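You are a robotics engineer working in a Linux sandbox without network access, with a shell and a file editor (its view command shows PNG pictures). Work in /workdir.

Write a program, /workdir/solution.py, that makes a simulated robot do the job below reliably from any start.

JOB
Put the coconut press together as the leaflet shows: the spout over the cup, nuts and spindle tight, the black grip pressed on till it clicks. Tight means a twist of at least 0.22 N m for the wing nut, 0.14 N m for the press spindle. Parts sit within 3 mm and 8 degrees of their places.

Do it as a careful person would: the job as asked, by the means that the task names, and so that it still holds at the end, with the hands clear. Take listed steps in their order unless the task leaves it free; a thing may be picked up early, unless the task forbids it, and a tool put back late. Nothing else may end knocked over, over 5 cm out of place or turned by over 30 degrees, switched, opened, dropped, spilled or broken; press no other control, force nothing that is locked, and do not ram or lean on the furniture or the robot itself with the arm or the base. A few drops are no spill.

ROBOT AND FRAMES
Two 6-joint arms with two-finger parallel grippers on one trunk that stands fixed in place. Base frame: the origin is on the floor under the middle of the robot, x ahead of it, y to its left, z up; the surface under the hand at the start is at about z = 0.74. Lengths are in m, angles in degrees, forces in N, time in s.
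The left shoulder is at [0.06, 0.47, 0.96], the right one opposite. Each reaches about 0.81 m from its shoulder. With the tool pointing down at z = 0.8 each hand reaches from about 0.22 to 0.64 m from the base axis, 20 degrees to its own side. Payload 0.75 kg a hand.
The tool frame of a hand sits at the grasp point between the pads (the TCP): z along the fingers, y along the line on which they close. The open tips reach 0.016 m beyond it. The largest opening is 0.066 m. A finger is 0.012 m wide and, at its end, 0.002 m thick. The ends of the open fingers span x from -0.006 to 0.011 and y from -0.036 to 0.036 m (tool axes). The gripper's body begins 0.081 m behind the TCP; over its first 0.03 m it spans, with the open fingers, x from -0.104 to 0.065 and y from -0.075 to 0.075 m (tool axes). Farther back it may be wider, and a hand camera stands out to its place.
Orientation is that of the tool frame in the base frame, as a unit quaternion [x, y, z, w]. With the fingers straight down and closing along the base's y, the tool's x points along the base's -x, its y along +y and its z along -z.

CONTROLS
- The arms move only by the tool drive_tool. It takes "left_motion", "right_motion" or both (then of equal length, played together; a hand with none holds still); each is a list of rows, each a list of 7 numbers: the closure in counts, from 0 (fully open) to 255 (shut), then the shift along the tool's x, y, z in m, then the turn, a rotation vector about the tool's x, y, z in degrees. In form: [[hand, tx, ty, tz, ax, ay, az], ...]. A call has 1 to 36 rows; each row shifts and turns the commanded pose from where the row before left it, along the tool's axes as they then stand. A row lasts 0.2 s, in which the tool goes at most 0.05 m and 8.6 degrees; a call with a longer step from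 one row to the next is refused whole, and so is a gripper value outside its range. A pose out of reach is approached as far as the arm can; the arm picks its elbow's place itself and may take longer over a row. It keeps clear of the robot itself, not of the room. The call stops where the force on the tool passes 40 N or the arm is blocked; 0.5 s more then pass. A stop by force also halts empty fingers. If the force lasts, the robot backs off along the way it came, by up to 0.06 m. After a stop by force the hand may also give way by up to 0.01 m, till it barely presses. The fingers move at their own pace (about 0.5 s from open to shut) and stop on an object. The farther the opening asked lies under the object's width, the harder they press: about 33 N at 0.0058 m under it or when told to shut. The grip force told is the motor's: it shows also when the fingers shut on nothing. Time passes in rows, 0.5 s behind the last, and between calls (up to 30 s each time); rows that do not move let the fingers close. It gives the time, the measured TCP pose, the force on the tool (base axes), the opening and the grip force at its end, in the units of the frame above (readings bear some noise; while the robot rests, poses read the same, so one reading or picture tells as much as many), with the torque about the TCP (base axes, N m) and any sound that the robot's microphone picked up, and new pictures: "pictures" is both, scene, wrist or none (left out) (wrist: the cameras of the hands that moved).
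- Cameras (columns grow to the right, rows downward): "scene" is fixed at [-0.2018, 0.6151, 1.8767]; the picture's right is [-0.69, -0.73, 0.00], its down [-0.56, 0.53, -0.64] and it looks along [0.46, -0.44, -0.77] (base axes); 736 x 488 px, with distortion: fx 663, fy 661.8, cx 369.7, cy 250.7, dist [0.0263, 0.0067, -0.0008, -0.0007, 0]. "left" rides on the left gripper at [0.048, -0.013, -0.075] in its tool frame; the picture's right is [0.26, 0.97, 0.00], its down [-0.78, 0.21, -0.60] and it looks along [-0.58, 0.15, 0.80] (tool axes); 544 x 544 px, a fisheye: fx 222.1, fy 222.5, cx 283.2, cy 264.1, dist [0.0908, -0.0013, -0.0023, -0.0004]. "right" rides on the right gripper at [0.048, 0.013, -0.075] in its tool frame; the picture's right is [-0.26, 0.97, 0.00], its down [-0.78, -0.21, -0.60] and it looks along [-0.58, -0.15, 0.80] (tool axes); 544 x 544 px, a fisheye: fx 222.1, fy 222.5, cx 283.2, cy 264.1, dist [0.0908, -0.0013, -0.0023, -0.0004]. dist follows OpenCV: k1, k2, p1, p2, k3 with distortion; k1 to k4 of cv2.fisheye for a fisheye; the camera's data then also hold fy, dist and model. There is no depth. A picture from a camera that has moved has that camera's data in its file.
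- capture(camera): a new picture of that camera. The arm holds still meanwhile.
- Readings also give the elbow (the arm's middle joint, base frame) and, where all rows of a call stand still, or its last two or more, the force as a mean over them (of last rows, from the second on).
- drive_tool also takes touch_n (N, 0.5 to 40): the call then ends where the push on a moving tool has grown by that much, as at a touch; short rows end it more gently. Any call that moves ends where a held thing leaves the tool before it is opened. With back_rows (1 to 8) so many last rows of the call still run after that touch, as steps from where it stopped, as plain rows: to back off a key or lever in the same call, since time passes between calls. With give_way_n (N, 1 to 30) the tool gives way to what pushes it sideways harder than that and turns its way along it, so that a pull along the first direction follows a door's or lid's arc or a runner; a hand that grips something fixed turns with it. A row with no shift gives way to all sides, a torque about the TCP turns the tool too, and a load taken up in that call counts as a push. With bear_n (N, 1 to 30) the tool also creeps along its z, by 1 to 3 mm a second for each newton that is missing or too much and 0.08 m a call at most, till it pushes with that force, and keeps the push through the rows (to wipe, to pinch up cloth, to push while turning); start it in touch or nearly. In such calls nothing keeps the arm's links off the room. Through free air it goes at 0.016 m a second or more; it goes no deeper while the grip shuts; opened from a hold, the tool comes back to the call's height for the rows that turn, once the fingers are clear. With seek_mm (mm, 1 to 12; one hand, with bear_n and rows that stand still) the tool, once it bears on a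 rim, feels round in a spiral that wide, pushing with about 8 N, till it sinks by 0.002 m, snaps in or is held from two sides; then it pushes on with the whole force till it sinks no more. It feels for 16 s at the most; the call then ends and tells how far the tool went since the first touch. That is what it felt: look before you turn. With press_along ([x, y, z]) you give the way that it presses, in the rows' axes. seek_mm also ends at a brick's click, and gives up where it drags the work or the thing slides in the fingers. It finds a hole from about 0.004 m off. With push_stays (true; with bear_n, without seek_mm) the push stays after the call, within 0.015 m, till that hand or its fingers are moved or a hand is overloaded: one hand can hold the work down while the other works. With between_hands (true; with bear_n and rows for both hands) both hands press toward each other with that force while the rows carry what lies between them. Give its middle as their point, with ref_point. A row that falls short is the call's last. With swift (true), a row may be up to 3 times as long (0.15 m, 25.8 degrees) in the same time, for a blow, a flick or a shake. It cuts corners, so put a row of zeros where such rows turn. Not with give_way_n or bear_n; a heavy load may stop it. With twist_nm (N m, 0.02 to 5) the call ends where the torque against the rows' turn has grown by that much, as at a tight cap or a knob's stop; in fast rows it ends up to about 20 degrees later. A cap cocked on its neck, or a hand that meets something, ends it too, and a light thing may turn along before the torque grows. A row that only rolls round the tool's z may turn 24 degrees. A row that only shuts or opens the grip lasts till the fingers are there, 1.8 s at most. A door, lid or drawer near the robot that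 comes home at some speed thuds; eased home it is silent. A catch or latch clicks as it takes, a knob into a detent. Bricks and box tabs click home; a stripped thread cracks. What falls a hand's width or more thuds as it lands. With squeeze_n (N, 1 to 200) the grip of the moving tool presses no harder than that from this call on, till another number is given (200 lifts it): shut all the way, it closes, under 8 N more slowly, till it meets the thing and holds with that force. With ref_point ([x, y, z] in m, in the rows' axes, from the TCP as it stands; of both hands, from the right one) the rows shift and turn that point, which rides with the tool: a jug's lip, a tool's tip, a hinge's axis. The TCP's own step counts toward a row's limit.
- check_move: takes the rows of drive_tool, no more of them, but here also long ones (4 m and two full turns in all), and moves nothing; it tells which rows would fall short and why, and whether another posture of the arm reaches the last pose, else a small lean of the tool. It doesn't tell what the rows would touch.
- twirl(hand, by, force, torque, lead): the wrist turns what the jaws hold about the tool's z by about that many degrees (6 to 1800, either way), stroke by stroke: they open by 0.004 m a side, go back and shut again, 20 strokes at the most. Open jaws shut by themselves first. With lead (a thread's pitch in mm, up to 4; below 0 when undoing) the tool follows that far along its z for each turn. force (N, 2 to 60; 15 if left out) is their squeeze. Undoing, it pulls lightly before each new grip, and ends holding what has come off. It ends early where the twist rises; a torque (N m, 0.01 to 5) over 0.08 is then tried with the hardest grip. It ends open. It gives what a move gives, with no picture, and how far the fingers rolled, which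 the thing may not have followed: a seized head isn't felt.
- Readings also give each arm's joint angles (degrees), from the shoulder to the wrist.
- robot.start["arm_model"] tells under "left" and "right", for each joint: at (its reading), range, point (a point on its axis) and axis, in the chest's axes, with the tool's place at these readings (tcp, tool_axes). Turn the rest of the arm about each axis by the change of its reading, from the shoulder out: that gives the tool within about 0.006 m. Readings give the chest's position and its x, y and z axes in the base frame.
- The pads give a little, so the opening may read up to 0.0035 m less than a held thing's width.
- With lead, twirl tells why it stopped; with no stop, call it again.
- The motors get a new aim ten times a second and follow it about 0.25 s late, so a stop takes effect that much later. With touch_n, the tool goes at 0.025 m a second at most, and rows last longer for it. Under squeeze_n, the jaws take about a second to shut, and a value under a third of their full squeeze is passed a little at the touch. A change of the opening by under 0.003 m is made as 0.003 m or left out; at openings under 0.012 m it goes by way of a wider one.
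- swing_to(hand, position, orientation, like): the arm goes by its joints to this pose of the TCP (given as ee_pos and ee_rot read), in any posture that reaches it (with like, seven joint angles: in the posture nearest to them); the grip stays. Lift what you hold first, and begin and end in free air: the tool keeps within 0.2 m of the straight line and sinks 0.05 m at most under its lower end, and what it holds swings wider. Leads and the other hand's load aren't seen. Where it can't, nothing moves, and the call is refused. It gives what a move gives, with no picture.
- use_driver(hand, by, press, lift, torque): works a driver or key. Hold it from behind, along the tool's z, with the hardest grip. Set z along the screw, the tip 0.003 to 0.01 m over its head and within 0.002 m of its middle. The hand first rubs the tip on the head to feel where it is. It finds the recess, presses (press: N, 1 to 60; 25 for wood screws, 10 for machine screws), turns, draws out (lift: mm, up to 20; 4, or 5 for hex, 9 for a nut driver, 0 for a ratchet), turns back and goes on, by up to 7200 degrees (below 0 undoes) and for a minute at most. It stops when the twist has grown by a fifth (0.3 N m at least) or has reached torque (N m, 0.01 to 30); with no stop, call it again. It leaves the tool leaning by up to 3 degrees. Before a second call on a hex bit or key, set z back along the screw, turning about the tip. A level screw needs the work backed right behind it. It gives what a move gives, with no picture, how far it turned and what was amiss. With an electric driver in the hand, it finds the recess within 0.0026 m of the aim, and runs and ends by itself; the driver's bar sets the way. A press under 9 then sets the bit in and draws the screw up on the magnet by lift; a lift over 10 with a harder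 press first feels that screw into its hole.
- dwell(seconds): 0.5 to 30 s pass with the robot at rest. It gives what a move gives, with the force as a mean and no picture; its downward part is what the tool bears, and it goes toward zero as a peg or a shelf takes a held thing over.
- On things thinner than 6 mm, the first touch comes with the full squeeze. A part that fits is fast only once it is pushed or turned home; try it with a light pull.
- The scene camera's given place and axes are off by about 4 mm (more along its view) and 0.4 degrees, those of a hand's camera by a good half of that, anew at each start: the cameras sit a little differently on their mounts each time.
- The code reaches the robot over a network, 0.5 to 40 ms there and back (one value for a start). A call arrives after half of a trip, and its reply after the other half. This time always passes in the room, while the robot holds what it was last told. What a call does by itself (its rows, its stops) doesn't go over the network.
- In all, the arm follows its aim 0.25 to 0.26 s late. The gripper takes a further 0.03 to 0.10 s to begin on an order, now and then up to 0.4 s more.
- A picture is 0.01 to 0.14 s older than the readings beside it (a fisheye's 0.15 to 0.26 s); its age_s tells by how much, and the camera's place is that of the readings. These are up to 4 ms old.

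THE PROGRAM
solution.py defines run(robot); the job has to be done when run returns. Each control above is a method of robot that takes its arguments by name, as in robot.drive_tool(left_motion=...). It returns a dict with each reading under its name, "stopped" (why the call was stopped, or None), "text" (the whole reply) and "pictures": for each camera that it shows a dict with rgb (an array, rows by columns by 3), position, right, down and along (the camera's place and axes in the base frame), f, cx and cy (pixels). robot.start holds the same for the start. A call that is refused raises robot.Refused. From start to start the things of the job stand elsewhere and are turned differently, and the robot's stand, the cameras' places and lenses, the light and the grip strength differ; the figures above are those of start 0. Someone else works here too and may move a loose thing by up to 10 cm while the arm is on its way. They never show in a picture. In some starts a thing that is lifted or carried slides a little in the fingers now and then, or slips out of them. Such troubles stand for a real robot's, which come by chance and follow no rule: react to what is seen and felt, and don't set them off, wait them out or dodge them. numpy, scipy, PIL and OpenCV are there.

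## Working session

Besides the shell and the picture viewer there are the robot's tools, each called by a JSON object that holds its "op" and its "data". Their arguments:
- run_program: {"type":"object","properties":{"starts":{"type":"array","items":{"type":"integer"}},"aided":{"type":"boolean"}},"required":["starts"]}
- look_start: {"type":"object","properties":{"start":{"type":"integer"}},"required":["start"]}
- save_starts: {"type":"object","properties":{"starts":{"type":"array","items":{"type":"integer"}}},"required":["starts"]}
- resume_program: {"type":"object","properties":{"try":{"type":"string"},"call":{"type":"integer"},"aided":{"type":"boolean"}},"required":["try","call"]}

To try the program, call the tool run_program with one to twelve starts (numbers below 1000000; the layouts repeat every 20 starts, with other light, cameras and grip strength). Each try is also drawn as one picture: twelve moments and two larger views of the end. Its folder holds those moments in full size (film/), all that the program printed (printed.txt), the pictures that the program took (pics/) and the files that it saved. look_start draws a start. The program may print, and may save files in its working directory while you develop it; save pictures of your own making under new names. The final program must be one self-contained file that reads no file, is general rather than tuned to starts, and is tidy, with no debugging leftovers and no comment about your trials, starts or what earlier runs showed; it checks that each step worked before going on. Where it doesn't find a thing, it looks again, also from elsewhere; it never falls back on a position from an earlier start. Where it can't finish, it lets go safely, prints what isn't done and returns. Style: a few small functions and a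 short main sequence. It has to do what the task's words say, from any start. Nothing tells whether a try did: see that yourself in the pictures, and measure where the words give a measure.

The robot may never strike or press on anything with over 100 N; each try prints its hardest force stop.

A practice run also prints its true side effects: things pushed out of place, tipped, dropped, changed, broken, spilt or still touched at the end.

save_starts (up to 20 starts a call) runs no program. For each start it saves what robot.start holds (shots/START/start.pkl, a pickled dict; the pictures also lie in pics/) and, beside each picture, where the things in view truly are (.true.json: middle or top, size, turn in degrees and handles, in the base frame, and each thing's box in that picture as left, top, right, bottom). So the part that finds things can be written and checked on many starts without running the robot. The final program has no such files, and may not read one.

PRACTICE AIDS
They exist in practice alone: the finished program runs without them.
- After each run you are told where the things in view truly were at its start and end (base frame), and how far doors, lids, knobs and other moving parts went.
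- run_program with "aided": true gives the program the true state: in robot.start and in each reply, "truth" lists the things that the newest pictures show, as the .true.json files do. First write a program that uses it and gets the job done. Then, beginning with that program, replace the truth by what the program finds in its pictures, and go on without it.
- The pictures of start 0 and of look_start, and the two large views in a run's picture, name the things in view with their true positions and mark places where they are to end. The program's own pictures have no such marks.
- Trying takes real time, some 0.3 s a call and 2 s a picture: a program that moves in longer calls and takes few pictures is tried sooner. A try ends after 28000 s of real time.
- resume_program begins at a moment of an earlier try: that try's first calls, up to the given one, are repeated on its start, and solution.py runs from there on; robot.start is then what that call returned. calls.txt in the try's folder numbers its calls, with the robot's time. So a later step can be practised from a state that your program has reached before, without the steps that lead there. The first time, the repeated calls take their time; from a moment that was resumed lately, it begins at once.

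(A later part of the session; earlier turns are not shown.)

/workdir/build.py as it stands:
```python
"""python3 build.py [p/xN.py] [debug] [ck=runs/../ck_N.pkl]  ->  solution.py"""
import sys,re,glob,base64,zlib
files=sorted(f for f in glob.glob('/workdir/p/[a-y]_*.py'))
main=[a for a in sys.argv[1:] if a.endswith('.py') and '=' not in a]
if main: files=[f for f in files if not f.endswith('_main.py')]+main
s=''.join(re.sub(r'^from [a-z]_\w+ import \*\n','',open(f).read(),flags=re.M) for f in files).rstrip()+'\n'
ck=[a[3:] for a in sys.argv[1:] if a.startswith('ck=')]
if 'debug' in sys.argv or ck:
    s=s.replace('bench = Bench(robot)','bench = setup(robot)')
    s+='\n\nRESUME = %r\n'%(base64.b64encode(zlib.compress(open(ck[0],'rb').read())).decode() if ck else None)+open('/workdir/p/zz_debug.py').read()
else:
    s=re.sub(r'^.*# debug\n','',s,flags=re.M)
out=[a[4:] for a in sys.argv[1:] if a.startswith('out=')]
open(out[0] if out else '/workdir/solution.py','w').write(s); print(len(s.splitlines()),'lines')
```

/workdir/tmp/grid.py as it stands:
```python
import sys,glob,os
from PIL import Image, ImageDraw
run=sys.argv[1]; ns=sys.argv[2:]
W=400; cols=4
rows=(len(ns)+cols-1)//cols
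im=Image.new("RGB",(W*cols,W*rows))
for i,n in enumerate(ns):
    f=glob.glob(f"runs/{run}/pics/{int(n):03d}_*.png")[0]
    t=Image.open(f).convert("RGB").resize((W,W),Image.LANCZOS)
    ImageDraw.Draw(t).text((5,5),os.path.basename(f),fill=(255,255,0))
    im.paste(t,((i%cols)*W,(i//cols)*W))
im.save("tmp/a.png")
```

View /workdir/tmp/a.png

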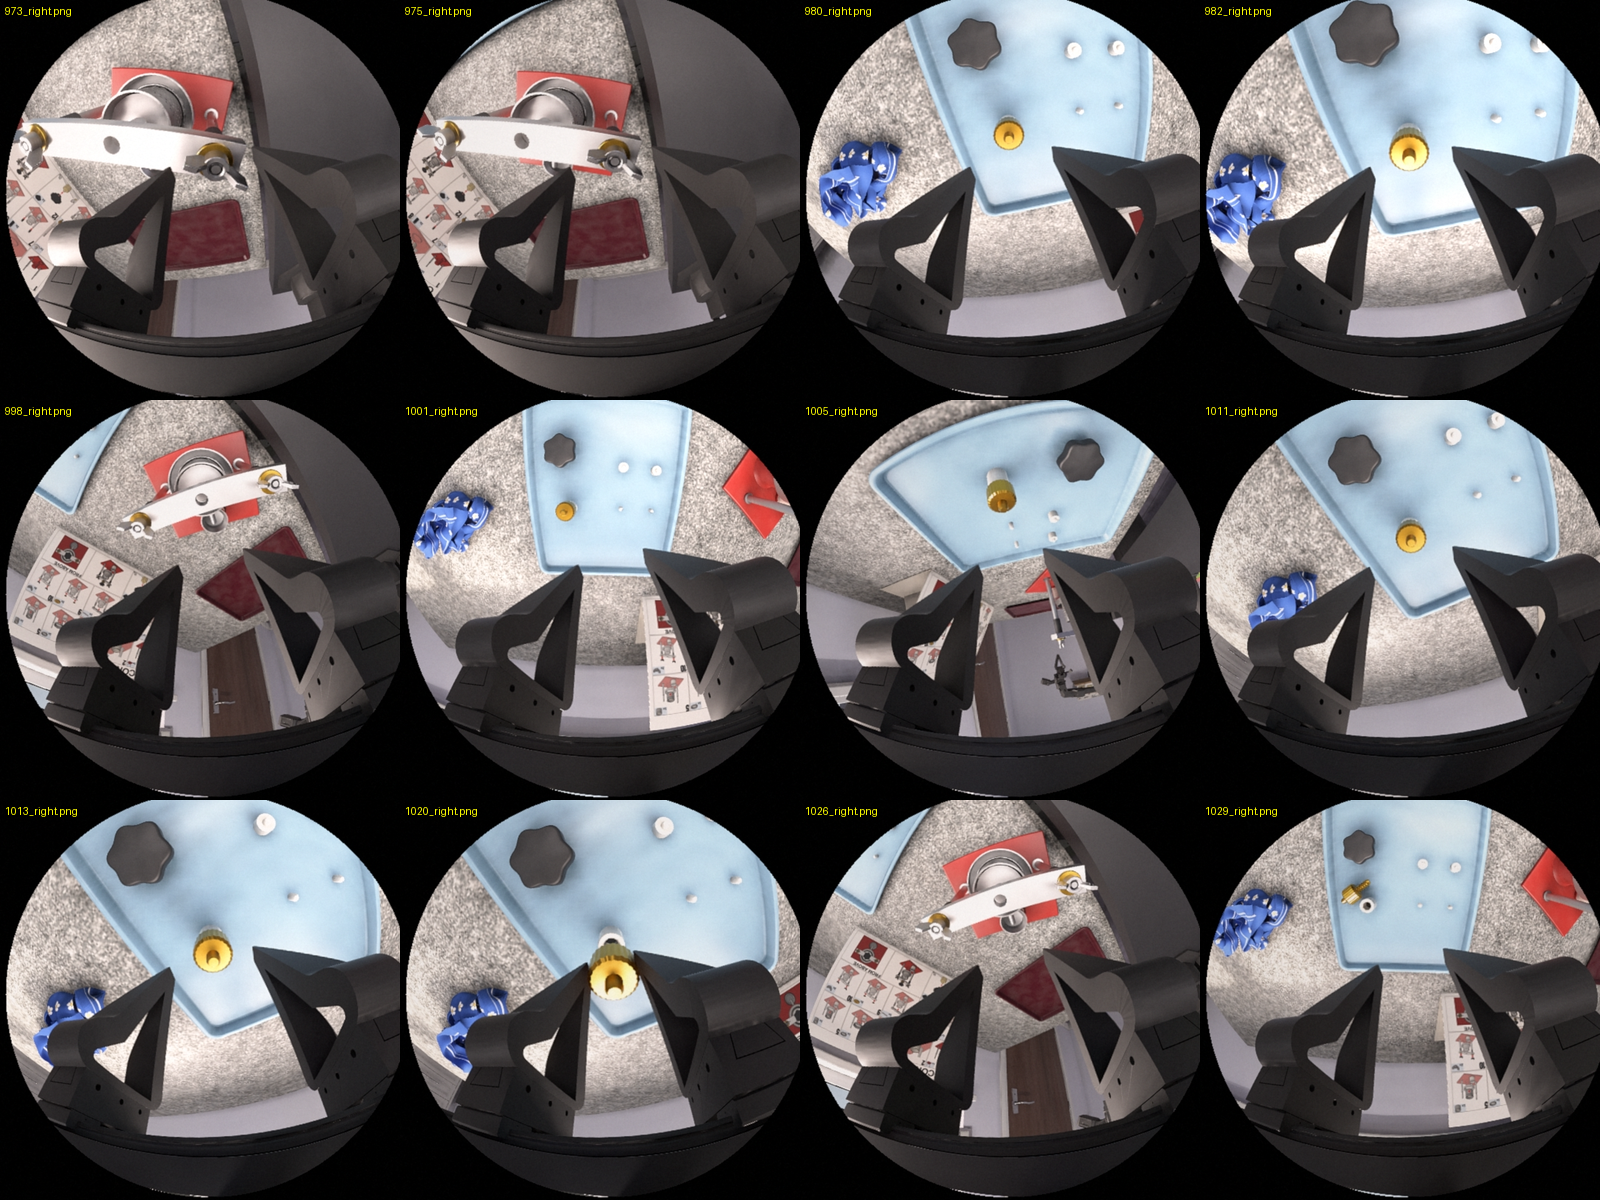

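```bash
cd /workdir && python3 tmp/grid.py 044_start118 1029 1033 1039 1042 1047 1053 1056 1060; cat off.py replay.py mkck.py; cat p/d_world.py
```

```text
"""offline: from off import *; b,look=at('012_start12',417)"""
from dev import *
import os,subprocess
subprocess.run('python3 build.py p/x7.py debug out=tmp/sol.py',shell=True,stdout=subprocess.DEVNULL)
exec(open('/workdir/tmp/sol.py').read())
class _F:
    Refused=Exception; n=0
    def __init__(s,start): s.start=start
_cache={}
def at(run,n):
    global SPY
    if run not in _cache: _cache[run]=logpics(run)
    s,L,P=_cache[run]; e=P[n]; SPY=_F(s); SPY.n=n
    b=Bench(SPY); restore(b,e['state']); arm=getattr(b,e['side'])
    look=Look.__new__(Look); look.arm,look.camera,look.things,look.belief=arm,arm.camera,[b.frame]+b.parts,arm.belief
    look.view=View(dict(e['reply']['pictures'][e['side']],rgb=np.array(Image.open(e['file']).convert('RGB'))))
    TRUTH['now']=e['reply'].get('truth') or []
    return b,look
def ov(look,things,scale=500,box=None,fingers=False):
    eye=inv(look.camera.pose()); items=[(t.shape,eye@t.pose()) for t in things]
    if fingers: return overlay(look.view,items+[(finger_outline(look.arm.gap),inv(look.camera.local()))],box=box,scale=scale)
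    return overlay(look.view,items,box=box,scale=scale,others=[(finger_bulk(look.arm.gap),inv(look.camera.local()))])
_dbg=print
def print(*a,**k):
    if not (a and isinstance(a[0],str) and a[0].startswith("   ")): _print(*a,**k)
"""python3 replay.py file.py RUN : replays a recorded run's replies through a build and compares the calls."""
import sys,pickle,glob,numpy as np
from PIL import Image
src,run=sys.argv[1:3]
start,L=pickle.load(open(f'runs/{run}/log.pkl','rb'))
files=sorted((f for f in glob.glob(f'runs/{run}/pics/*.png') if not f.endswith('scene.png') and '/000_' not in f),key=lambda f:int(f.split('/')[-1].split('_')[0]))
class Done(BaseException): pass
class R:
    class Refused(Exception): pass
    def __init__(s): s.start,s.i,s.k,s.worst=start,0,0,0
    def __getattr__(s,name):
        def call(**kw):
            e=L[s.i]; s.i+=1
            ok=e['tool']==name and e['kw'].keys()==kw.keys()
            for k in kw if ok else ():
                a,b=kw[k],e['kw'][k]
                if isinstance(a,str): ok&=a==b
                elif np.shape(a)!=np.shape(b): ok=False
                else: d=np.abs(np.array(a)-b).max(); s.worst=max(s.worst,d); ok&=d<1e-4
            if not ok: print(run,'DIFFERS at call',s.i,name,{k:np.shape(v) for k,v in kw.items()},{k:np.shape(v) for k,v in e['kw'].items()},s.worst); raise Done
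            r=dict(e['reply']); r.pop('truth',None); r['pictures']=dict(r.get('pictures') or {})
            for c in r['pictures']:
                f=files[s.k]; s.k+=1; assert f.endswith(c+'.png'),(f,c,s.i)
                r['pictures'][c]=dict(r['pictures'][c],rgb=np.array(Image.open(f).convert('RGB')))
            return r
        return call
g={}; exec(compile(open(src).read(),src,'exec'),g); r=R()
try: g['run'](r); print(run,'same for',r.i,'of',len(L)-1,'calls; worst',r.worst)
except Done: pass
"""python3 mkck.py run n -> tmp/ck.pkl (state at the picture of call n)"""
import sys,pickle
s,L=pickle.load(open(f'/workdir/runs/{sys.argv[1]}/log.pkl','rb'))
have=[e['n'] for e in L if 'state' in e]
if len(sys.argv)<3: print(have); sys.exit()
e=[e for e in L if e['n']==int(sys.argv[2])][0]
pickle.dump(dict(e['state'],start=s),open('/workdir/tmp/ck.pkl','wb')); print('ok',e['state']['n'])
from c_shapes import *
# ---------------------------------------------------------------- what is known

class Belief:
    """One Kalman filter over all corrections: the errors of the arms' readings and of the things' poses."""

    def __init__(self):
        self.x, self.P = np.zeros(0), np.zeros((0, 0))

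    def add(self, sigma):
        self.x, self.P = np.r_[self.x, 0 * sigma], block_diag(self.P, np.diag(sigma ** 2))
        return np.arange(len(self.x) - len(sigma), len(self.x))

    def fade(self, slots, keep, sigma):
        """Forgets all but the share keep of what is known about these numbers."""
        self.x[slots] *= keep
        self.P[slots] *= keep
        self.P[:, slots] *= keep
        self.P[slots, slots] += (1 - keep ** 2) * sigma ** 2

    def predict(self, function, slots):
        """The pose that the function gives, how it changes with each correction, and its covariance."""
        T, slope = function(), np.zeros((6, len(self.x)))
        for i in slots:
            self.x[i] += 1e-6
            slope[:, i] = between(T, function()) / 1e-6
            self.x[i] -= 1e-6
        return T, slope, slope @ self.P @ slope.T + np.diag(spread(0.15, 0.05) ** 2)

    def learn(self, slope, before, change, after):
        """Takes in that a predicted pose has turned out changed, its covariance shrinking from before to after."""
        gain = self.P @ slope.T @ inv(before)
        self.x += gain @ change
        self.P -= gain @ (before - after) @ gain.T
        self.P = (self.P + self.P.T) / 2


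class Thing:
    """Something that stands on the table, or rides on another thing or on a hand."""

    def __init__(self, belief, name, shape):
        self.belief, self.name, self.shape = belief, name, shape
        self.own, self.parent, self.rest = belief.add(np.zeros(6)), None, None

    def put(self, parent, rest, sigma):
        self.parent, self.rest = parent, rest
        self.belief.fade(self.own, 0.0, sigma)

    def scatter(self, sigma, about=None):
        """The covariance of shifts and turns by sigma, in its own axes or in those of a pose on its parent."""
        L = self.local()
        about = L if about is None else about
        J = np.stack([between(L, nudge(about, d) @ inv(about) @ L) for d in 1e-6 * np.eye(6)], 1) / 1e-6 * sigma
        return J @ J.T

    def loosen(self, sigma, about=None):
        """Allows for the thing having been pushed since it was last seen."""
        self.belief.P[np.ix_(self.own, self.own)] += self.scatter(sigma, about)

    def local(self):
        return nudge(self.rest, self.belief.x[self.own])

    def pose(self):
        return self.parent.pose() @ self.local() if self.parent else self.local()

    def slots(self):
        return set(self.own) | (self.parent.slots() if self.parent else set())


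def standing(mm, deg):
    """How unsure the pose of a thing is that stands level at a known height."""
    return np.array([mm * MM, mm * MM, 0.3 * MM, 0.05 * DEG, 0.05 * DEG, deg * DEG])


# ---------------------------------------------------------------- an arm

OPEN = 0.0659
PLAY = np.radians([0.12, 0.6, 0.25, 0.1, 0.1, 0.1])
LOCAL_ERROR = spread(0.7, 0.25)
STIFFNESS = np.array([1.25, 3.0, 2.0, 1.2, 2.0, 0.15]) / DEG
ROW = spread(1000, 1)


class Arm:
    """Moves the true tool to poses, making up for the errors of the readings and for the joints' friction."""

    def __init__(self, robot, side, belief):
        self.robot, self.side, self.belief = robot, side, belief
        self.shoulder = np.add(robot.start["chest position"], robot.start["arm_model"][side]["point"][1])
        self.joint_slots = belief.add(np.radians([2, 2, 2, 2, 2, 2, 1, 1, 1]))
        self.stand_slots, self.local_slots = belief.add(spread(2, 0.3)), belief.add(LOCAL_ERROR)
        self.closure, self.heard = 0, ""
        self.take_in(robot.start)
        self.aim, self.lag = self.q.copy(), np.zeros(6)
        self.camera = Thing(belief, side + " camera", None)
        pic = robot.start["pictures"][side]
        axes = Rotation.from_matrix(np.array([pic["right"], pic["down"], pic["along"]]).T).as_matrix()
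        self.camera.put(self, inv(self.read) @ pose(pic["position"], axes), spread(2.5, 0.25))

    def take_in(self, reply):
        self.reply, self.gap = reply, reply[self.side + "_finger_gap"]
        self.read = pose(reply[self.side + "_ee_pos"], Rotation.from_quat(reply[self.side + "_ee_rot"]).as_matrix())
        self.q = joints_for(self.shoulder, self.read)

    def force(self):
        return np.array(self.reply[self.side + "_ft_force"])

    def twist(self):
        return self.reply[self.side + "_wrist_torque"][2]

    def slots(self):
        return {*self.joint_slots, *self.stand_slots, *self.local_slots}

    def joint_errors(self, q):
        """Each joint's offset, and the sag of the three that bear weight."""
        e = self.belief.x[self.joint_slots]
        hand = np.sin(q[1] + q[2] + q[4])
        fore = np.sin(q[1] + q[2]) + 0.5 * hand
        return e[:6] + [0, e[6] * (np.sin(q[1] + BEND) + 0.6 * fore), e[7] * fore, 0, e[8] * hand, 0]

    def stand(self):
        return nudge(pose(self.shoulder), self.belief.x[self.stand_slots])

    def pose(self):
        return nudge(self.stand() @ tool_at(0, self.q + self.joint_errors(self.q)), self.belief.x[self.local_slots])

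    def reading_for(self, T):
        """The joint readings at which the true tool has this pose."""
        true = joints_for(0, inv(self.stand()) @ T @ inv(nudge(np.eye(4), self.belief.x[self.local_slots])))
        return true - self.joint_errors(true - self.joint_errors(true))

    def reaches(self, T, bent=0.0):
        q = self.reading_for(T)
        return bool(np.all(q > LOWEST) and np.all(q < HIGHEST) and q[2] > bent)

    def call(self, tool, **arguments):
        self.take_in(getattr(self.robot, tool)(**arguments))
        self.heard += self.reply.get("heard", "")
        stopped = self.reply["stopped"] or ("out of reach" in self.reply["text"] and "it fell short")
        if stopped or tool != "drive_tool":
            self.aim, self.lag = self.q.copy(), np.zeros(6)
        return stopped

    def drive(self, steps, pictures="none", **options):
        rows = [[self.closure, *map(float, step)] for step in steps]
        return self.call("drive_tool", **{self.side + "_motion": rows}, pictures=pictures, **options)

    def follow(self, path, **options):
        """Plays a path of joint angles; where a joint turns back, its command first crosses the friction's play."""
        steps, last, before = [], self.q, self.q
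        for q in path:
            lag = np.clip(self.lag + (q - last) / (0.02 * DEG), -1, 1)
            aim = self.aim + q - last + (lag - self.lag) * PLAY
            steps.append(between(tool_at(0, self.aim), tool_at(0, aim)) / ROW)
            self.aim, self.lag, last = aim, lag, q
        for first in range(0, len(steps), 34):
            stopped = self.drive(steps[first:first + 34] + [np.zeros(6)], **options)
            if stopped:
                return stopped
        followed = (abs(last - before) > 0.05 * DEG) & ((self.q - before) * self.lag > 0.12 * DEG)
        self.lag = np.where(followed, self.lag, np.clip(self.lag + (last - self.q) / PLAY, -1, 1))

    def line(self, start, end, pace):
        """Joint angles along a straight line, eased at both ends, in rows of at most pace."""
        A, B = tool_at(self.shoulder, start), tool_at(self.shoulder, end)
        turning = max(abs(end - start)[5], norm(between(A, B)[3:])) + 0.3 * abs(end - start)[3]
        count = int(1.6 * max(norm(B[:3, 3] - A[:3, 3]) / pace, turning / (min(6.5, 400 * pace) * DEG))) + 2
        path = []
        for share in (1 - np.cos(np.pi * np.arange(1, count + 1) / count)) / 2:
            q = start + share * (end - start)
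            straight = pose(A[:3, 3] + share * (B[:3, 3] - A[:3, 3]), tool_at(0, q)[:3, :3])
            path.append(q + wrapped(joints_for(self.shoulder, straight) - q))
        return path

    def lines_through(self, poses, pace):
        way = between(self.pose(), poses[-1])
        self.belief.fade(self.local_slots, np.exp(-norm(way[:3]) / 0.4 - norm(way[3:]) / 3), LOCAL_ERROR)
        if not all(self.reaches(T) for T in poses):
            raise Trouble(f"the {self.side} hand cannot reach {poses[-1][:3, 3].round(3)}")
        stops = [self.q] + [self.reading_for(T) for T in poses]
        return [q for start, end in zip(stops, stops[1:]) for q in self.line(start, end, pace)]

    def glide(self, goal, pace=0.035, **options):
        """One straight move; tells why it was stopped, if it was."""
        return self.follow(self.lines_through([goal], pace), **options)

    def spring(self, q, force):
        """By how much the joints' commands have to lie beyond q for the tool to push with a force."""
        return point_slope(q, np.zeros(3)).T @ force / STIFFNESS

    def preload(self, offset):
        """Sets the joints' commands this far beyond their readings, to begin or to end a push."""
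        aims = [tool_at(0, q) for q in np.linspace(self.aim, self.q + offset, 6)]
        self.aim, self.lag = self.q + offset, np.zeros(6)
        self.drive([between(A, B) / ROW for A, B in zip(aims, aims[1:])])

    def move(self, goal, pace=0.035):
        stopped = self.glide(goal, pace)
        if stopped:
            raise Trouble(f"the {self.side} hand was stopped: {stopped}")

    def inch(self, goal, point, rise, slack=0.0):
        """One small step that takes a point of the tool toward its upright line in the goal pose, and up by rise."""
        miss, step = apply(goal, point) - apply(self.pose(), point), self.reading_for(goal) - self.q
        step[3:] *= abs(step[3:]) > [0.7 * DEG, 0.7 * DEG, 0.25 * DEG]
        slope = point_slope(self.q, point)
        way = np.r_[0.65 * miss[:2], rise] - slope[:, 3:] @ step[3:]
        step[:3] = np.linalg.solve(slope[:, :3], way)
        waist, elbow = np.linalg.solve(slope[:2, [0, 2]], way[:2])
        if abs(way[2] - slope[2, [0, 2]] @ [waist, elbow]) < slack:
            step[:3] = waist, 0, elbow
        step *= abs(step) > 0.03 * DEG
        self.follow([self.q + share * step for share in (0.5, 0.85, 1)])

    def settle(self, goal, across=0.001, along=0.002, point=(0, 0, 0), swivel=1.0):
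        """Corrects what friction has left, till a point of the tool is that near its goal."""
        for _ in range(10):
            miss, turning = apply(goal, point) - apply(self.pose(), point), between(self.pose(), goal)[3:] / DEG
            placed = norm(miss[:2]) < across and abs(miss[2]) < along
            aligned = norm(turning[:2]) < 1.2 and abs(turning[2]) < swivel
            resting = miss[2] < 0 and self.force()[2] > 10
            if placed and aligned or resting:
                return
            if norm(miss) > 0.02 or norm(turning) > 8:
                self.move(goal, 0.015)
            else:
                self.inch(goal, point, 0.8 * miss[2], 0.7 * along)

    def roll(self, angle, rate=24, **options):
        """Turns the last joint alone, by at most rate degrees a row."""
        count = int(abs(angle) / DEG / rate) + 1
        self.aim[5] += angle
        return self.drive([[0, 0, 0, 0, 0, angle / DEG / count]] * count + [np.zeros(6)], **options)

    def open_to(self, gap):
        self.closure = int(np.clip(255 * (1 - gap / OPEN), 0, 255))
        self.drive([np.zeros(6)])

    def shut(self, force=200):
        self.closure = 255
        self.drive([np.zeros(6)] * 3, squeeze_n=force)


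# ---------------------------------------------------------------- looking

class Look:
    """A new picture of a hand's camera, and the fitting of things to it."""

    def __init__(self, arm, things):
        arm.drive([np.zeros(6)], pictures="wrist")
        self.arm, self.camera, self.things, self.belief = arm, arm.camera, things, arm.belief
        self.view = View(arm.reply["pictures"][arm.side])

    def expect(self, thing):
        """The thing's pose in the camera's axes, as the belief predicts it."""
        return self.belief.predict(lambda: inv(self.camera.pose()) @ thing.pose(), self.camera.slots() | thing.slots())

    def in_the_way(self, thing):
        """The fingers and the other things as the camera has them, and what rides on the thing itself."""
        eye = inv(self.camera.pose())
        known = [other for other in self.things if other is not thing and other.rest is not None]
        others = [(other.shape, eye @ other.pose()) for other in known if other.parent is not thing]
        return ([(finger_bulk(self.arm.gap), inv(self.camera.local()))] + others,
                [(other.shape, other.local()) for other in known if other.parent is thing])

    def find_fingers(self):
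        """Learns from the fingers' outline how the camera sits on the hand."""
        guess, slope, cov = self.expect(self.arm)
        fit = Fit(self.view, finger_outline(self.arm.gap), guess, cov)
        if fit.score > 0.5:
            self.belief.learn(slope, cov, between(guess, fit.T), fit.cov)

    def sees(self, thing, least=0.45, start=None):
        """Whether the thing shows where it is thought to be; if so, the belief learns from it."""
        guess, slope, cov = self.expect(thing)
        self.fit = Fit(self.view, thing.shape, guess, cov, *self.in_the_way(thing), start)
        if self.fit.score >= least:
            self.belief.learn(slope, cov, between(guess, self.fit.T), self.fit.cov)
        return self.fit.score >= least

    def tracks(self, thing, slight, far, least, about=None):
        """Sees a thing that has moved slightly since the last look or, if that fits much better, by far more."""
        thing.loosen(slight, about)
        (guess, _, cov), hiding = self.expect(thing), self.in_the_way(thing)
        near = Fit(self.view, thing.shape, guess, cov, *hiding)
        wide = Fit(self.view, thing.shape, guess, cov + thing.scatter(far, about), *hiding)
        if wide.merit() < max(least, near.merit()) + 0.08:
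            return self.sees(thing, least, near.T)
        print("   JUMP", thing.name, "%.2f -> %.2f" % (near.score, wide.score), between(guess, wide.T) / spread(1, 1))  # debug
        thing.loosen(far, about)
        return self.adopt(thing, wide, least)

    def sees_turned(self, thing, least):
        """Sees a thing that may have been turned about its upright axis by any angle."""
        (guess, _, cov), hiding = self.expect(thing), self.in_the_way(thing)
        fits = [(Fit(self.view, thing.shape, guess @ T, cov, *hiding), T) for T in turns(0, thing.period)]
        fit, turned = max(fits, key=lambda pair: pair[0].score)
        thing.rest = thing.rest @ turned
        return self.sees(thing, least, fit.T)

    def search(self, thing, shape, foot, region, yaws, cell, tries):
        """Fits of the thing, in this shape, at its likeliest places in a region, the best first."""
        fits, eye, hiding = [], inv(self.camera.pose()), self.in_the_way(thing)
        for _, place in likely_places(self.view, inv(eye), shape, foot, region, yaws, cell)[:tries]:
            turned = np.eye(4) if shape.spout is None else spout_turn(self.view, shape, eye @ place)
            if turned is None:
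                continue
            place = place @ turned
            cov = self.belief.predict(lambda: inv(self.camera.pose()) @ place, self.camera.slots())[2]
            cov[[0, 1, 5]] = cov[:, [0, 1, 5]] = 0
            fits.append(Fit(self.view, shape, eye @ place, cov + np.diag(standing(1500 * cell, 4) ** 2), *hiding))
            fits[-1].place = flat(*(inv(eye) @ fits[-1].T)[:2, 3], foot, yaw_of(inv(eye) @ fits[-1].T))
        return sorted(fits, key=Fit.merit, reverse=True)

    def adopt(self, thing, fit, least=0.45):
        """Takes in a fit that may lie far from where the thing was thought to be."""
        guess, slope, cov = self.expect(thing)
        fit = Fit(self.view, thing.shape, guess, cov, *self.in_the_way(thing), fit.T)
        self.belief.learn(slope, cov, between(guess, fit.T), cov)
        return self.sees(thing, least, fit.T)
```

View /workdir/tmp/a.png

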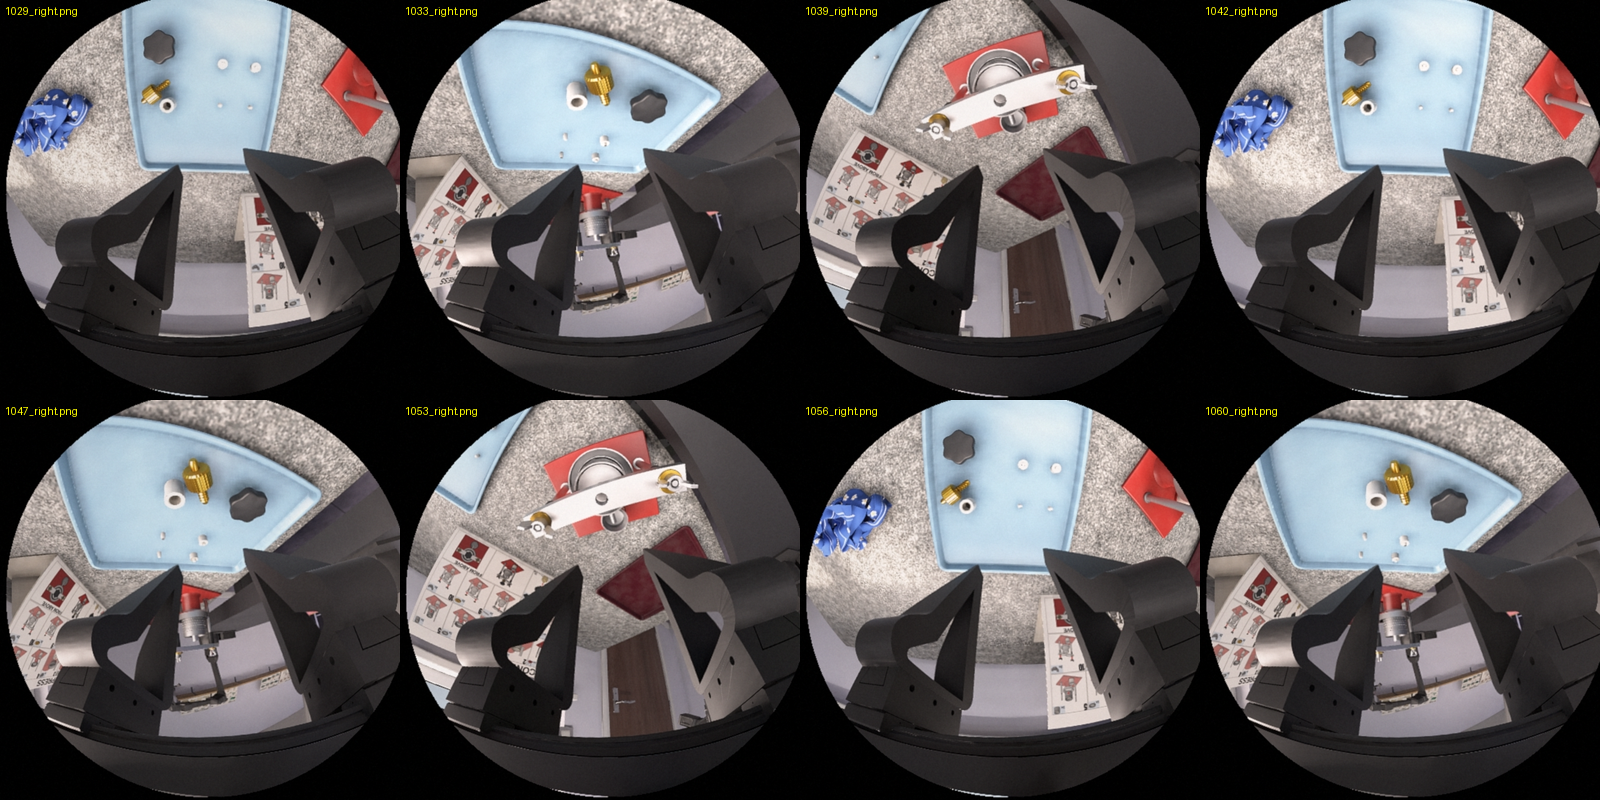

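```bash
cd /workdir && python3 build.py debug
```

```text
1996 lines
```

{"op": "run_program", "data": {"starts": [118], "aided": true}}

```text
start 118: the program ran to its end; ended at 1928 s after 1034 calls; force stops 0; side effects: none; picture: runs/045_start118/film.png
truly, at the start (base frame, m): press frame middle [0.372, -0.032, 0.842], turned 54.0 degrees; milk cup middle [0.298, 0.239, 0.764], turned -90.0 degrees; milk strainer middle [0.308, 0.354, 0.755], turned -90.0 degrees; drip pan middle [0.476, 0.355, 0.757], turned -90.0 degrees; press basket middle [0.503, 0.231, 0.778], turned -90.0 degrees; plunger middle [0.401, 0.236, 0.762], turned -90.0 degrees; post spacer middle [0.438, -0.28, 0.763], turned -90.0 degrees; post spacer middle [0.438, -0.335, 0.763], turned -90.0 degrees; cross bar middle [0.513, -0.365, 0.75], turned -90.0 degrees; thick washer middle [0.368, -0.279, 0.757], turned -90.0 degrees; thick washer middle [0.368, -0.334, 0.757], turned -90.0 degrees; wing nut middle [0.293, -0.283, 0.754], turned -91.0 degrees; wing nut middle [0.293, -0.355, 0.754], turned -90.0 degrees; press spindle middle [0.437, -0.425, 0.776], turned -90.0 degrees; star grip middle [0.342, -0.434, 0.757], turned -90.0 degrees; fittings tray middle [0.403, -0.364, 0.755], turned -90.0 degrees
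truly, at the end (base frame, m): press frame middle [0.349, -0.025, 0.842], turned 148.0 degrees; milk cup middle [0.378, 0.019, 0.773], turned -18.0 degrees; milk strainer middle [0.378, 0.019, 0.792], turned -92.0 degrees; drip pan middle [0.34, -0.04, 0.819], turned 147.0 degrees; press basket middle [0.334, -0.051, 0.85], turned 134.0 degrees; plunger middle [0.334, -0.052, 0.882], turned 27.0 degrees; post spacer middle [0.396, -0.091, 0.895], turned -63.0 degrees; post spacer middle [0.27, -0.01, 0.895], turned 27.0 degrees; cross bar middle [0.333, -0.051, 0.922], turned -33.0 degrees; thick washer middle [0.396, -0.09, 0.931], turned 165.0 degrees; thick washer middle [0.27, -0.01, 0.931], turned -2.0 degrees; wing nut middle [0.27, -0.01, 0.944], turned -45.0 degrees; wing nut middle [0.396, -0.091, 0.944], turned -58.0 degrees; press spindle middle [0.333, -0.051, 0.934], turned -33.0 degrees; star grip middle [0.333, -0.051, 0.968], turned -34.0 degrees; fittings tray middle [0.402, -0.364, 0.755], turned -90.0 degrees
Starting over: the spacer does not sit in its place
The press is put together.
calls 1034 cpu 107
```

```bash
cd /workdir && grep -n "CHECKPOINT\|Starting over\|RETRY" runs/045_start118/debug.txt; n=$(grep -n "Starting over" runs/045_start118/debug.txt | head -1 | cut -d: -f1); sed -n "$((n-45)),$((n+40))p" runs/045_start118/debug.txt | cut -c1-220; cat p/c_shapes.py | sed -n 1,200p | grep -n "class Tipped" -A45; ls p/x*.py; cat p/x18.py
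```

```text
33:CHECKPOINT drawn 76 t=127
56:CHECKPOINT cup brought 104 t=188
73:CHECKPOINT cup 117 t=207
83:CHECKPOINT strainer brought 133 t=237
113:CHECKPOINT strainer 161 t=276
122:CHECKPOINT drip pan brought 178 t=312
140:CHECKPOINT drip pan 191 t=331
150:CHECKPOINT basket brought 214 t=372
177:CHECKPOINT basket 231 t=396
187:CHECKPOINT plunger brought 250 t=437
218:CHECKPOINT plunger 280 t=480
255:CHECKPOINT spacer brought 300 t=522
280:CHECKPOINT spacer 323 t=558
289:CHECKPOINT spacer brought 344 t=598
320:Starting over: the spacer does not sit in its place
329:CHECKPOINT spacer brought 393 t=680
354:CHECKPOINT spacer 412 t=712
363:CHECKPOINT cross bar brought 431 t=747
387:CHECKPOINT cross bar 456 t=783
396:CHECKPOINT washer brought 474 t=820
420:CHECKPOINT washer 491 t=844
429:CHECKPOINT washer brought 508 t=880
444:   RETRY insert
468:CHECKPOINT washer 545 t=930
477:CHECKPOINT wing nut brought 564 t=969
582:CHECKPOINT wing nut 700 t=1261
591:CHECKPOINT wing nut brought 718 t=1296
698:CHECKPOINT wing nut 845 t=1577
708:CHECKPOINT spindle brought 863 t=1610
798:CHECKPOINT spindle 968 t=1830
808:CHECKPOINT star grip brought 987 t=1864
848:CHECKPOINT star grip 1029 t=1921
     #319 sees frame True 0.71/0.38 moved [-0.35  0.31  0.01] own [-5.19 -0.46  0.14 -0.01  0.02 -1.58] | err [-5.4 -0.6  0.1] tilt 0.0 true 0
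   down to 2.0: [-0.2   0.35  2.89] tilt 0.4 ('TRUE', [0.396, -0.091, 0.9], -62.0, 1, [0.88, 0.92])
     #322 sees frame True 0.70/0.51 moved [ 0.29 -0.03  0.02] own [-5.46 -0.58  0.16 -0.01 -0.   -1.44] | err [-5.1 -0.6  0.2] tilt 0.0 true 0
     #322 sees spacer True 0.59/0.87 moved [-0.47 -0.2  -1.29] own [ 0.38  0.32 -1.25 -0.11  0.33 -0.  ] | err [-5.  -0.1 -1.1] tilt 0.3 true 0
   left at [-0.46 -0.2  -1.25] tilt 0.3 ('TRUE', [0.396, -0.091, 0.895], -62.0, 0, [0.875, 0.915])
CHECKPOINT spacer 323 t=558
PART spacer
   grip cost 3.5 lean 0 open 43 [ 19.91  27.48 108.29   0.31  43.23  -4.67] [ 66.02  32.15  70.17   0.33  76.48 -76.26]
     #327 sees spacer True 0.66/1.00 moved [-0.02  0.44 -0.01] own [-0.02  0.44 -0.01 -0.01  0.01  0.  ] | err [-4.2  0.9 -0. ] tilt 0.0 true 0
     #329 sees spacer True 0.71/1.00 moved [ 0.05  0.05 -0.02] own [ 0.03  0.49 -0.04 -0.    0.01 -0.01] | err [-4.1  0.9 -0. ] tilt 0.0 true 0
#338 shut: frame [343.91 -25.43] 147.9 | tcp [ 435.46 -332.66  783.92] gap 18.5 F [-1.8 -0.9  0.7] T [ 0.05 -0.07  0.02] aim-q [ 0.03 -0.26  0.44 -0.73 -0.39  0.85] miss [-0.   -0.08  0.55] [-0.17  0.09  0.23]
     #340 sees spacer True 0.65/0.89 moved [ 0.43  0.03 -0.55] own [-0.18 -0.39 -0.54  0.45  0.24  0.01] | err [-4.4  0.7 -0.6] tilt 0.9 true 0
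     #343 sees spacer True 0.57/0.87 moved [-0.11 -0.37  1.35] own [ 0.18 -0.28  0.81 -1.38 -0.05 -0.  ] | err [-4.6 -1.   0.7] tilt 1.0 true 0
     #343 sees frame True 0.77/0.61 moved [0.46 0.55 0.03] own [-5.53 -1.47  0.2  -0.06 -0.01 -1.5 ] | err [-4.6  0.1  0.2] tilt 0.1 true 0
CHECKPOINT spacer brought 344 t=598
     #345 sees spacer True 0.70/0.87 moved [ 0.33 -0.03  0.62] own [ 0.03  0.03  1.42 -1.44  0.32 -0.27] | err [-4.9 -0.8  1.4] tilt 0.2 true 1
     #345 sees frame True 0.78/0.48 moved [-0.59 -0.34 -0.14] own [-5.2  -0.88  0.06 -0.07  0.01 -1.57] | err [-5.2 -0.2  0.1] tilt 0.1 true 0
     #347 sees spacer True 0.71/0.87 moved [ 0.13 -0.09  0.13] own [ 0.04  0.19  1.54 -1.32  0.36 -0.29] | err [-4.6 -0.5  2. ] tilt 0.3 true 1
     #347 sees frame True 0.77/0.46 moved [-0.03  0.03 -0.05] own [-5.15 -0.89  0.01 -0.08  0.03 -1.56] | err [-5.2 -0.2  0. ] tilt 0.1 true 0
   hover [-0.49  0.32 71.41] tilt 0.1
      sink [-0.49  0.32 71.41] [1.8 2.9 0.2]
      sink [-0.61  0.25 71.52] [0.1 0.  0.2]
      sink [-0.33 -0.66 67.58] [-0.9 -4.1 -1.5]
      sink [ 0.84  0.55 65.64] [ 1.7  1.9 -0.5]
      sink [ 0.9   0.35 65.06] [-0.7 -0.1  1.5]
      sink [ 0.52  0.24 62.65] [ 1.9  2.7 -0.5]
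     #354 sees spacer True 0.70/0.87 moved [ 0.04 -0.04  0.11] own [ 0.05  0.25  1.65 -1.31  0.34 -0.29] | err [-4.3 -1.5  1.7] tilt 0.4 true 2
     #354 sees frame True 0.77/0.46 moved [-0.02 -0.02 -0.04] own [-5.15 -0.87 -0.03 -0.08  0.03 -1.61] | err [-5.3 -0.2 -0. ] tilt 0.1 true 0
   down to 62.0: [ 0.55  0.16 62.8 ] tilt 0.4 ('TRUE', [0.269, -0.009, 0.956], 46.0, 2, [0.936, 0.976])
      sink [ 0.37 -1.02  5.12] [-0.9 -0.7 -0.2]
      sink [ 0.84 -0.26  4.29] [-1.8 -3.7  1. ]
      sink [ 0.84 -0.47  1.93] [-2.  -7.5  1.8]
     #358 sees spacer True 0.58/0.78 moved [-0.06 -0.01 -0.09] own [ 0.1   0.2   1.56 -1.36  0.35 -0.3 ] | err [-5.1 -1.1  1.7] tilt 0.3 true 2
     #358 sees frame True 0.71/0.34 moved [-0.17  0.22  0.16] own [-4.89 -0.97  0.13 -0.09  0.02 -1.53] | err [-5.4  0.   0.1] tilt 0.1 true 0
   down to 2.0: [ 0.94 -0.62  1.52] tilt 0.3 ('TRUE', [0.27, -0.01, 0.895], 45.0, 2, [0.875, 0.915])
     #361 sees frame True 0.77/0.45 moved [ 0.41 -0.14 -0.11] own [-5.31 -1.06  0.02 -0.09 -0.   -1.48] | err [-5.  -0.1  0. ] tilt 0.1 true 0
   JUMP spacer 0.56 -> 0.64 [ 0.23  1.42  5.3  -1.63  0.29  0.  ]
     #361 sees spacer True 0.64/0.86 moved [ 0.05 -0.04  0.39] own [ 0.24  1.46  5.66 -1.67  0.3  -0.  ] | err [-4.5 -0.8  5.7] tilt 1.7 true 0
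   left at [ 1.11 -0.98  5.66] tilt 1.7 ('TRUE', [0.27, -0.011, 0.895], 45.0, 0, [0.875, 0.915])
     #363 sees frame True 0.75/0.48 moved [-0.03  0.03 -0.14] own [-5.29 -1.07 -0.1  -0.09 -0.02 -1.57] | err [-5.  -0.1 -0.1] tilt 0.1 true 0
     #363 sees spacer True 0.63/0.86 moved [0.12 0.07 0.31] own [ 0.14  1.5   6.03 -1.53  0.41 -0.01] | err [-4.3 -0.6  5.9] tilt 1.6 true 0
   left at [ 1.2  -0.91  6.03] tilt 1.6 ('TRUE', [0.27, -0.011, 0.895], 45.0, 0, [0.875, 0.915])
     #365 sees frame True 0.73/0.49 moved [ 0.38 -0.12  0.07] own [-5.68 -1.16 -0.02 -0.09 -0.04 -1.53] | err [-4.7 -0.2 -0. ] tilt 0.1 true 0
     #365 sees spacer True 0.59/0.86 moved [-0.43 -0.11 -0.34] own [ 0.43  1.14  5.63 -1.61  0.66  0.03] | err [-4.4 -0.8  5.6] tilt 1.8 true 0
   left at [ 0.74 -0.97  5.63] tilt 1.8 ('TRUE', [0.27, -0.011, 0.895], 45.0, 0, [0.875, 0.915])
Starting over: the spacer does not sit in its place
     #370 sees frame True 0.79/0.56 moved [-0.03 -0.    0.01] own [-5.09 -1.03 -0.1  -0.1  -0.06 -1.57] | err [-5.2 -0.  -0.1] tilt 0.1 true 0
   grip cost 3.5 lean 0 open 43 [ 65.    31.5   70.21   1.97  76.27 -32.5 ] [65.75 32.77 69.12  0.36 76.9  -1.37]
     #374 sees spacer True 0.52/0.86 moved [-0.75 -0.21 -1.09] own [ 1.    0.6   4.63 -1.4   0.83 -0.73] | err [-5.6 -0.9  4.5] tilt 1.7 true 0
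     #376 sees spacer True 0.56/0.86 moved [-0.25  0.25 -0.96] own [ 0.93  0.21  3.74 -1.26  0.83 -0.93] | err [-5.9 -0.6  3.5] tilt 1.6 true 0
#386 shut: frame [343.95 -25.03] 147.8 | tcp [263.42  -7.94 921.57] gap 18.5 F [-1.6 -1.7  0.4] T [ 0.01  0.05 -0.01] aim-q [ 0.25 -0.22  0.17  0.36 -0.36  0.45] miss [-0.11  0.73  2.64] [ 0.02 -0.3  -0.04]
     #388 sees spacer True 0.69/0.88 moved [ 0.02  1.12 -0.48] own [-0.25 -1.07 -0.49  0.25  0.85 -0.04] | err [-5.9 -0.8  1.3] tilt 1.0 true 1
     #392 sees spacer True 0.70/0.87 moved [0.18 0.52 0.08] own [-0.27 -1.62 -0.42 -0.57  0.94 -0.02] | err [-5.6 -1.8  1.3] tilt 0.9 true 0
     #392 sees frame True 0.73/0.39 moved [ 0.01 -0.11  0.02] own [-5.31 -1.04 -0.19 -0.12 -0.05 -1.67] | err [-5.  -0.1 -0.2] tilt 0.1 true 0
CHECKPOINT spacer brought 393 t=680
     #394 sees spacer True 0.60/0.86 moved [-0.13  0.36 -0.63] own [-0.05 -1.94 -1.05 -0.49  0.6   0.06] | err [-6.4 -0.8  1.5] tilt 0.9 true 2
     #394 sees frame True 0.77/0.45 moved [-0.48  0.11  0.23] own [-4.84 -0.89  0.04 -0.14 -0.06 -1.52] | err [-5.5 -0.   0. ] tilt 0.1 true 0
     #396 sees spacer True 0.60/0.87 moved [ 0.08  0.39 -1.94] own [-0.04 -2.36 -2.98  0.99  0.32  0.18] | err [-6.2 -0.7 -0.7] tilt 1.8 true 1
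     #396 sees frame True 0.77/0.42 moved [0.06 0.18 0.09] own [-4.8  -1.08  0.13 -0.15 -0.06 -1.49] | err [-5.5  0.2  0.1] tilt 0.2 true 0
   hover [-0.01 -0.36 71.12] tilt 0.1
      sink [-0.01 -0.36 71.12] [3.1 5.6 1.1]
      sink [-0.35  0.43 71.4 ] [-2.  -3.9 -1.2]
      sink [-0.35  0.53 71.3 ] [-0.4 -0.8  0.5]
      sink [-0.35  0.78 68.51] [0.2 0.3 1.1]
      sink [-0.28 -0.54 65.08] [0.5 0.2 0.3]
      sink [-0.08 -0.66 62.68] [1.7 4.5 0. ]
     #403 sees spacer True 0.62/0.87 moved [ 0.08  0.24 -0.63] own [-0.04 -2.62 -3.61  1.1   0.2   0.07] | err [-5.1 -0.1 -1.7] tilt 0.9 true 1
     #403 sees frame True 0.78/0.42 moved [ 0.1  -0.38  0.06] own [-5.09 -0.8   0.19 -0.14 -0.04 -1.48] | err [-5.3 -0.2  0.2] tilt 0.1 true 0
   down to 62.0: [-0.18 -0.07 62.12] tilt 0.9 ('TRUE', [0.269, -0.011, 0.959], 27.0, 1, [0.939, 0.979])
      sink [0.01 1.03 6.37] [1.9 2.6 2.1]
      sink [0.08 0.72 3.48] [0.7 1.5 2.4]
      sink [0.08 0.82 3.08] [1.5 2.6 1.8]
      sink [0.18 0.81 1.68] [1.4 5.4 2.3]
     #408 sees spacer True 0.54/0.76 moved [ 0.07 -0.12  0.32] own [-0.14 -2.53 -3.28  1.2   0.33  0.09] | err [-5.6  0.7 -1.9] tilt 0.2 true 1
     #408 sees frame True 0.76/0.31 moved [-0.27  0.06  0.1 ] own [-4.82 -0.71  0.29 -0.13 -0.06 -1.49] | err [-5.6 -0.2  0.3] tilt 0.1 true 0
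   down to 2.0: [0.51 0.6  1.7 ] tilt 0.3 ('TRUE', [0.27, -0.011, 0.899], 27.0, 1, [0.879, 0.919])
     #411 sees frame True 0.75/0.50 moved [ 0.34  0.01 -0.23] own [-5.11 -0.89  0.06 -0.11 -0.07 -1.53] | err [-5.3 -0.2  0.1] tilt 0.1 true 0
     #411 sees spacer True 0.56/0.85 moved [ 0.25  0.29 -1.71] own [-0.15 -0.33 -1.66 -0.18  0.2  -0.  ] | err [-5.5  0.4 -1.6] tilt 0.3 true 0
   left at [ 0.24  0.27 -1.66] tilt 0.3 ('TRUE', [0.27, -0.011, 0.895], 27.0, 0, [0.875, 0.915])
CHECKPOINT spacer 412 t=712
PART cross bar
   grip cost 0.1 lean 0 open 54 [ 13.48  38.57  92.04   0.17  48.51 -70.58] [ 57.5   30.23  69.85   0.21  78.74 -84.61]
     #416 sees cross bar True 0.82/1.00 moved [ 0.4   0.23 -0.05] own [ 0.23 -0.4  -0.05 -0.    0.    0.  ] | err [-4.4  0.  -0. ] tilt 0.0 true 0
     #418 sees cross bar True 0.77/1.00 moved [-0.07  0.1   0.06] own [ 0.33 -0.32  0.01 -0.01  0.    0.01] | err [-4.5  0.1  0. ] tilt 0.0 true 0
#425 shut: frame [343.71 -25.23] 147.8 | tcp [ 508.26 -361.52  762.17] gap 29.7 F [1.7 0.3 0.5] T [ 0.07 -0.01 -0.05] aim-q [ 0.02 -1.47  1.28 -0.51 -0.39  0.3 ] miss [ 0.71  0.38 -0.24] [ 0.16  0.16 -0.01]
     #427 sees cross bar True 0.51/0.93 moved [ 1.16  0.23 -0.06] own [ 0.24 -1.15 -0.04 -1.26 -0.15  0.01] | err [-4.1  0.5  0.4] tilt 0.4 true 1
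p/x1.py
p/x10.py
p/x11.py
p/x12.py
p/x13.py
p/x14.py
p/x15.py
p/x16.py
p/x17.py
p/x18.py
p/x19.py
p/x2.py
p/x3.py
p/x4.py
p/x5.py
p/x6.py
p/x7.py
p/x8.py
p/x9.py
from i_screw import *


def run(robot):
    bench = Bench(robot)
    mount(bench, bench.spindle, screw_tight)
```

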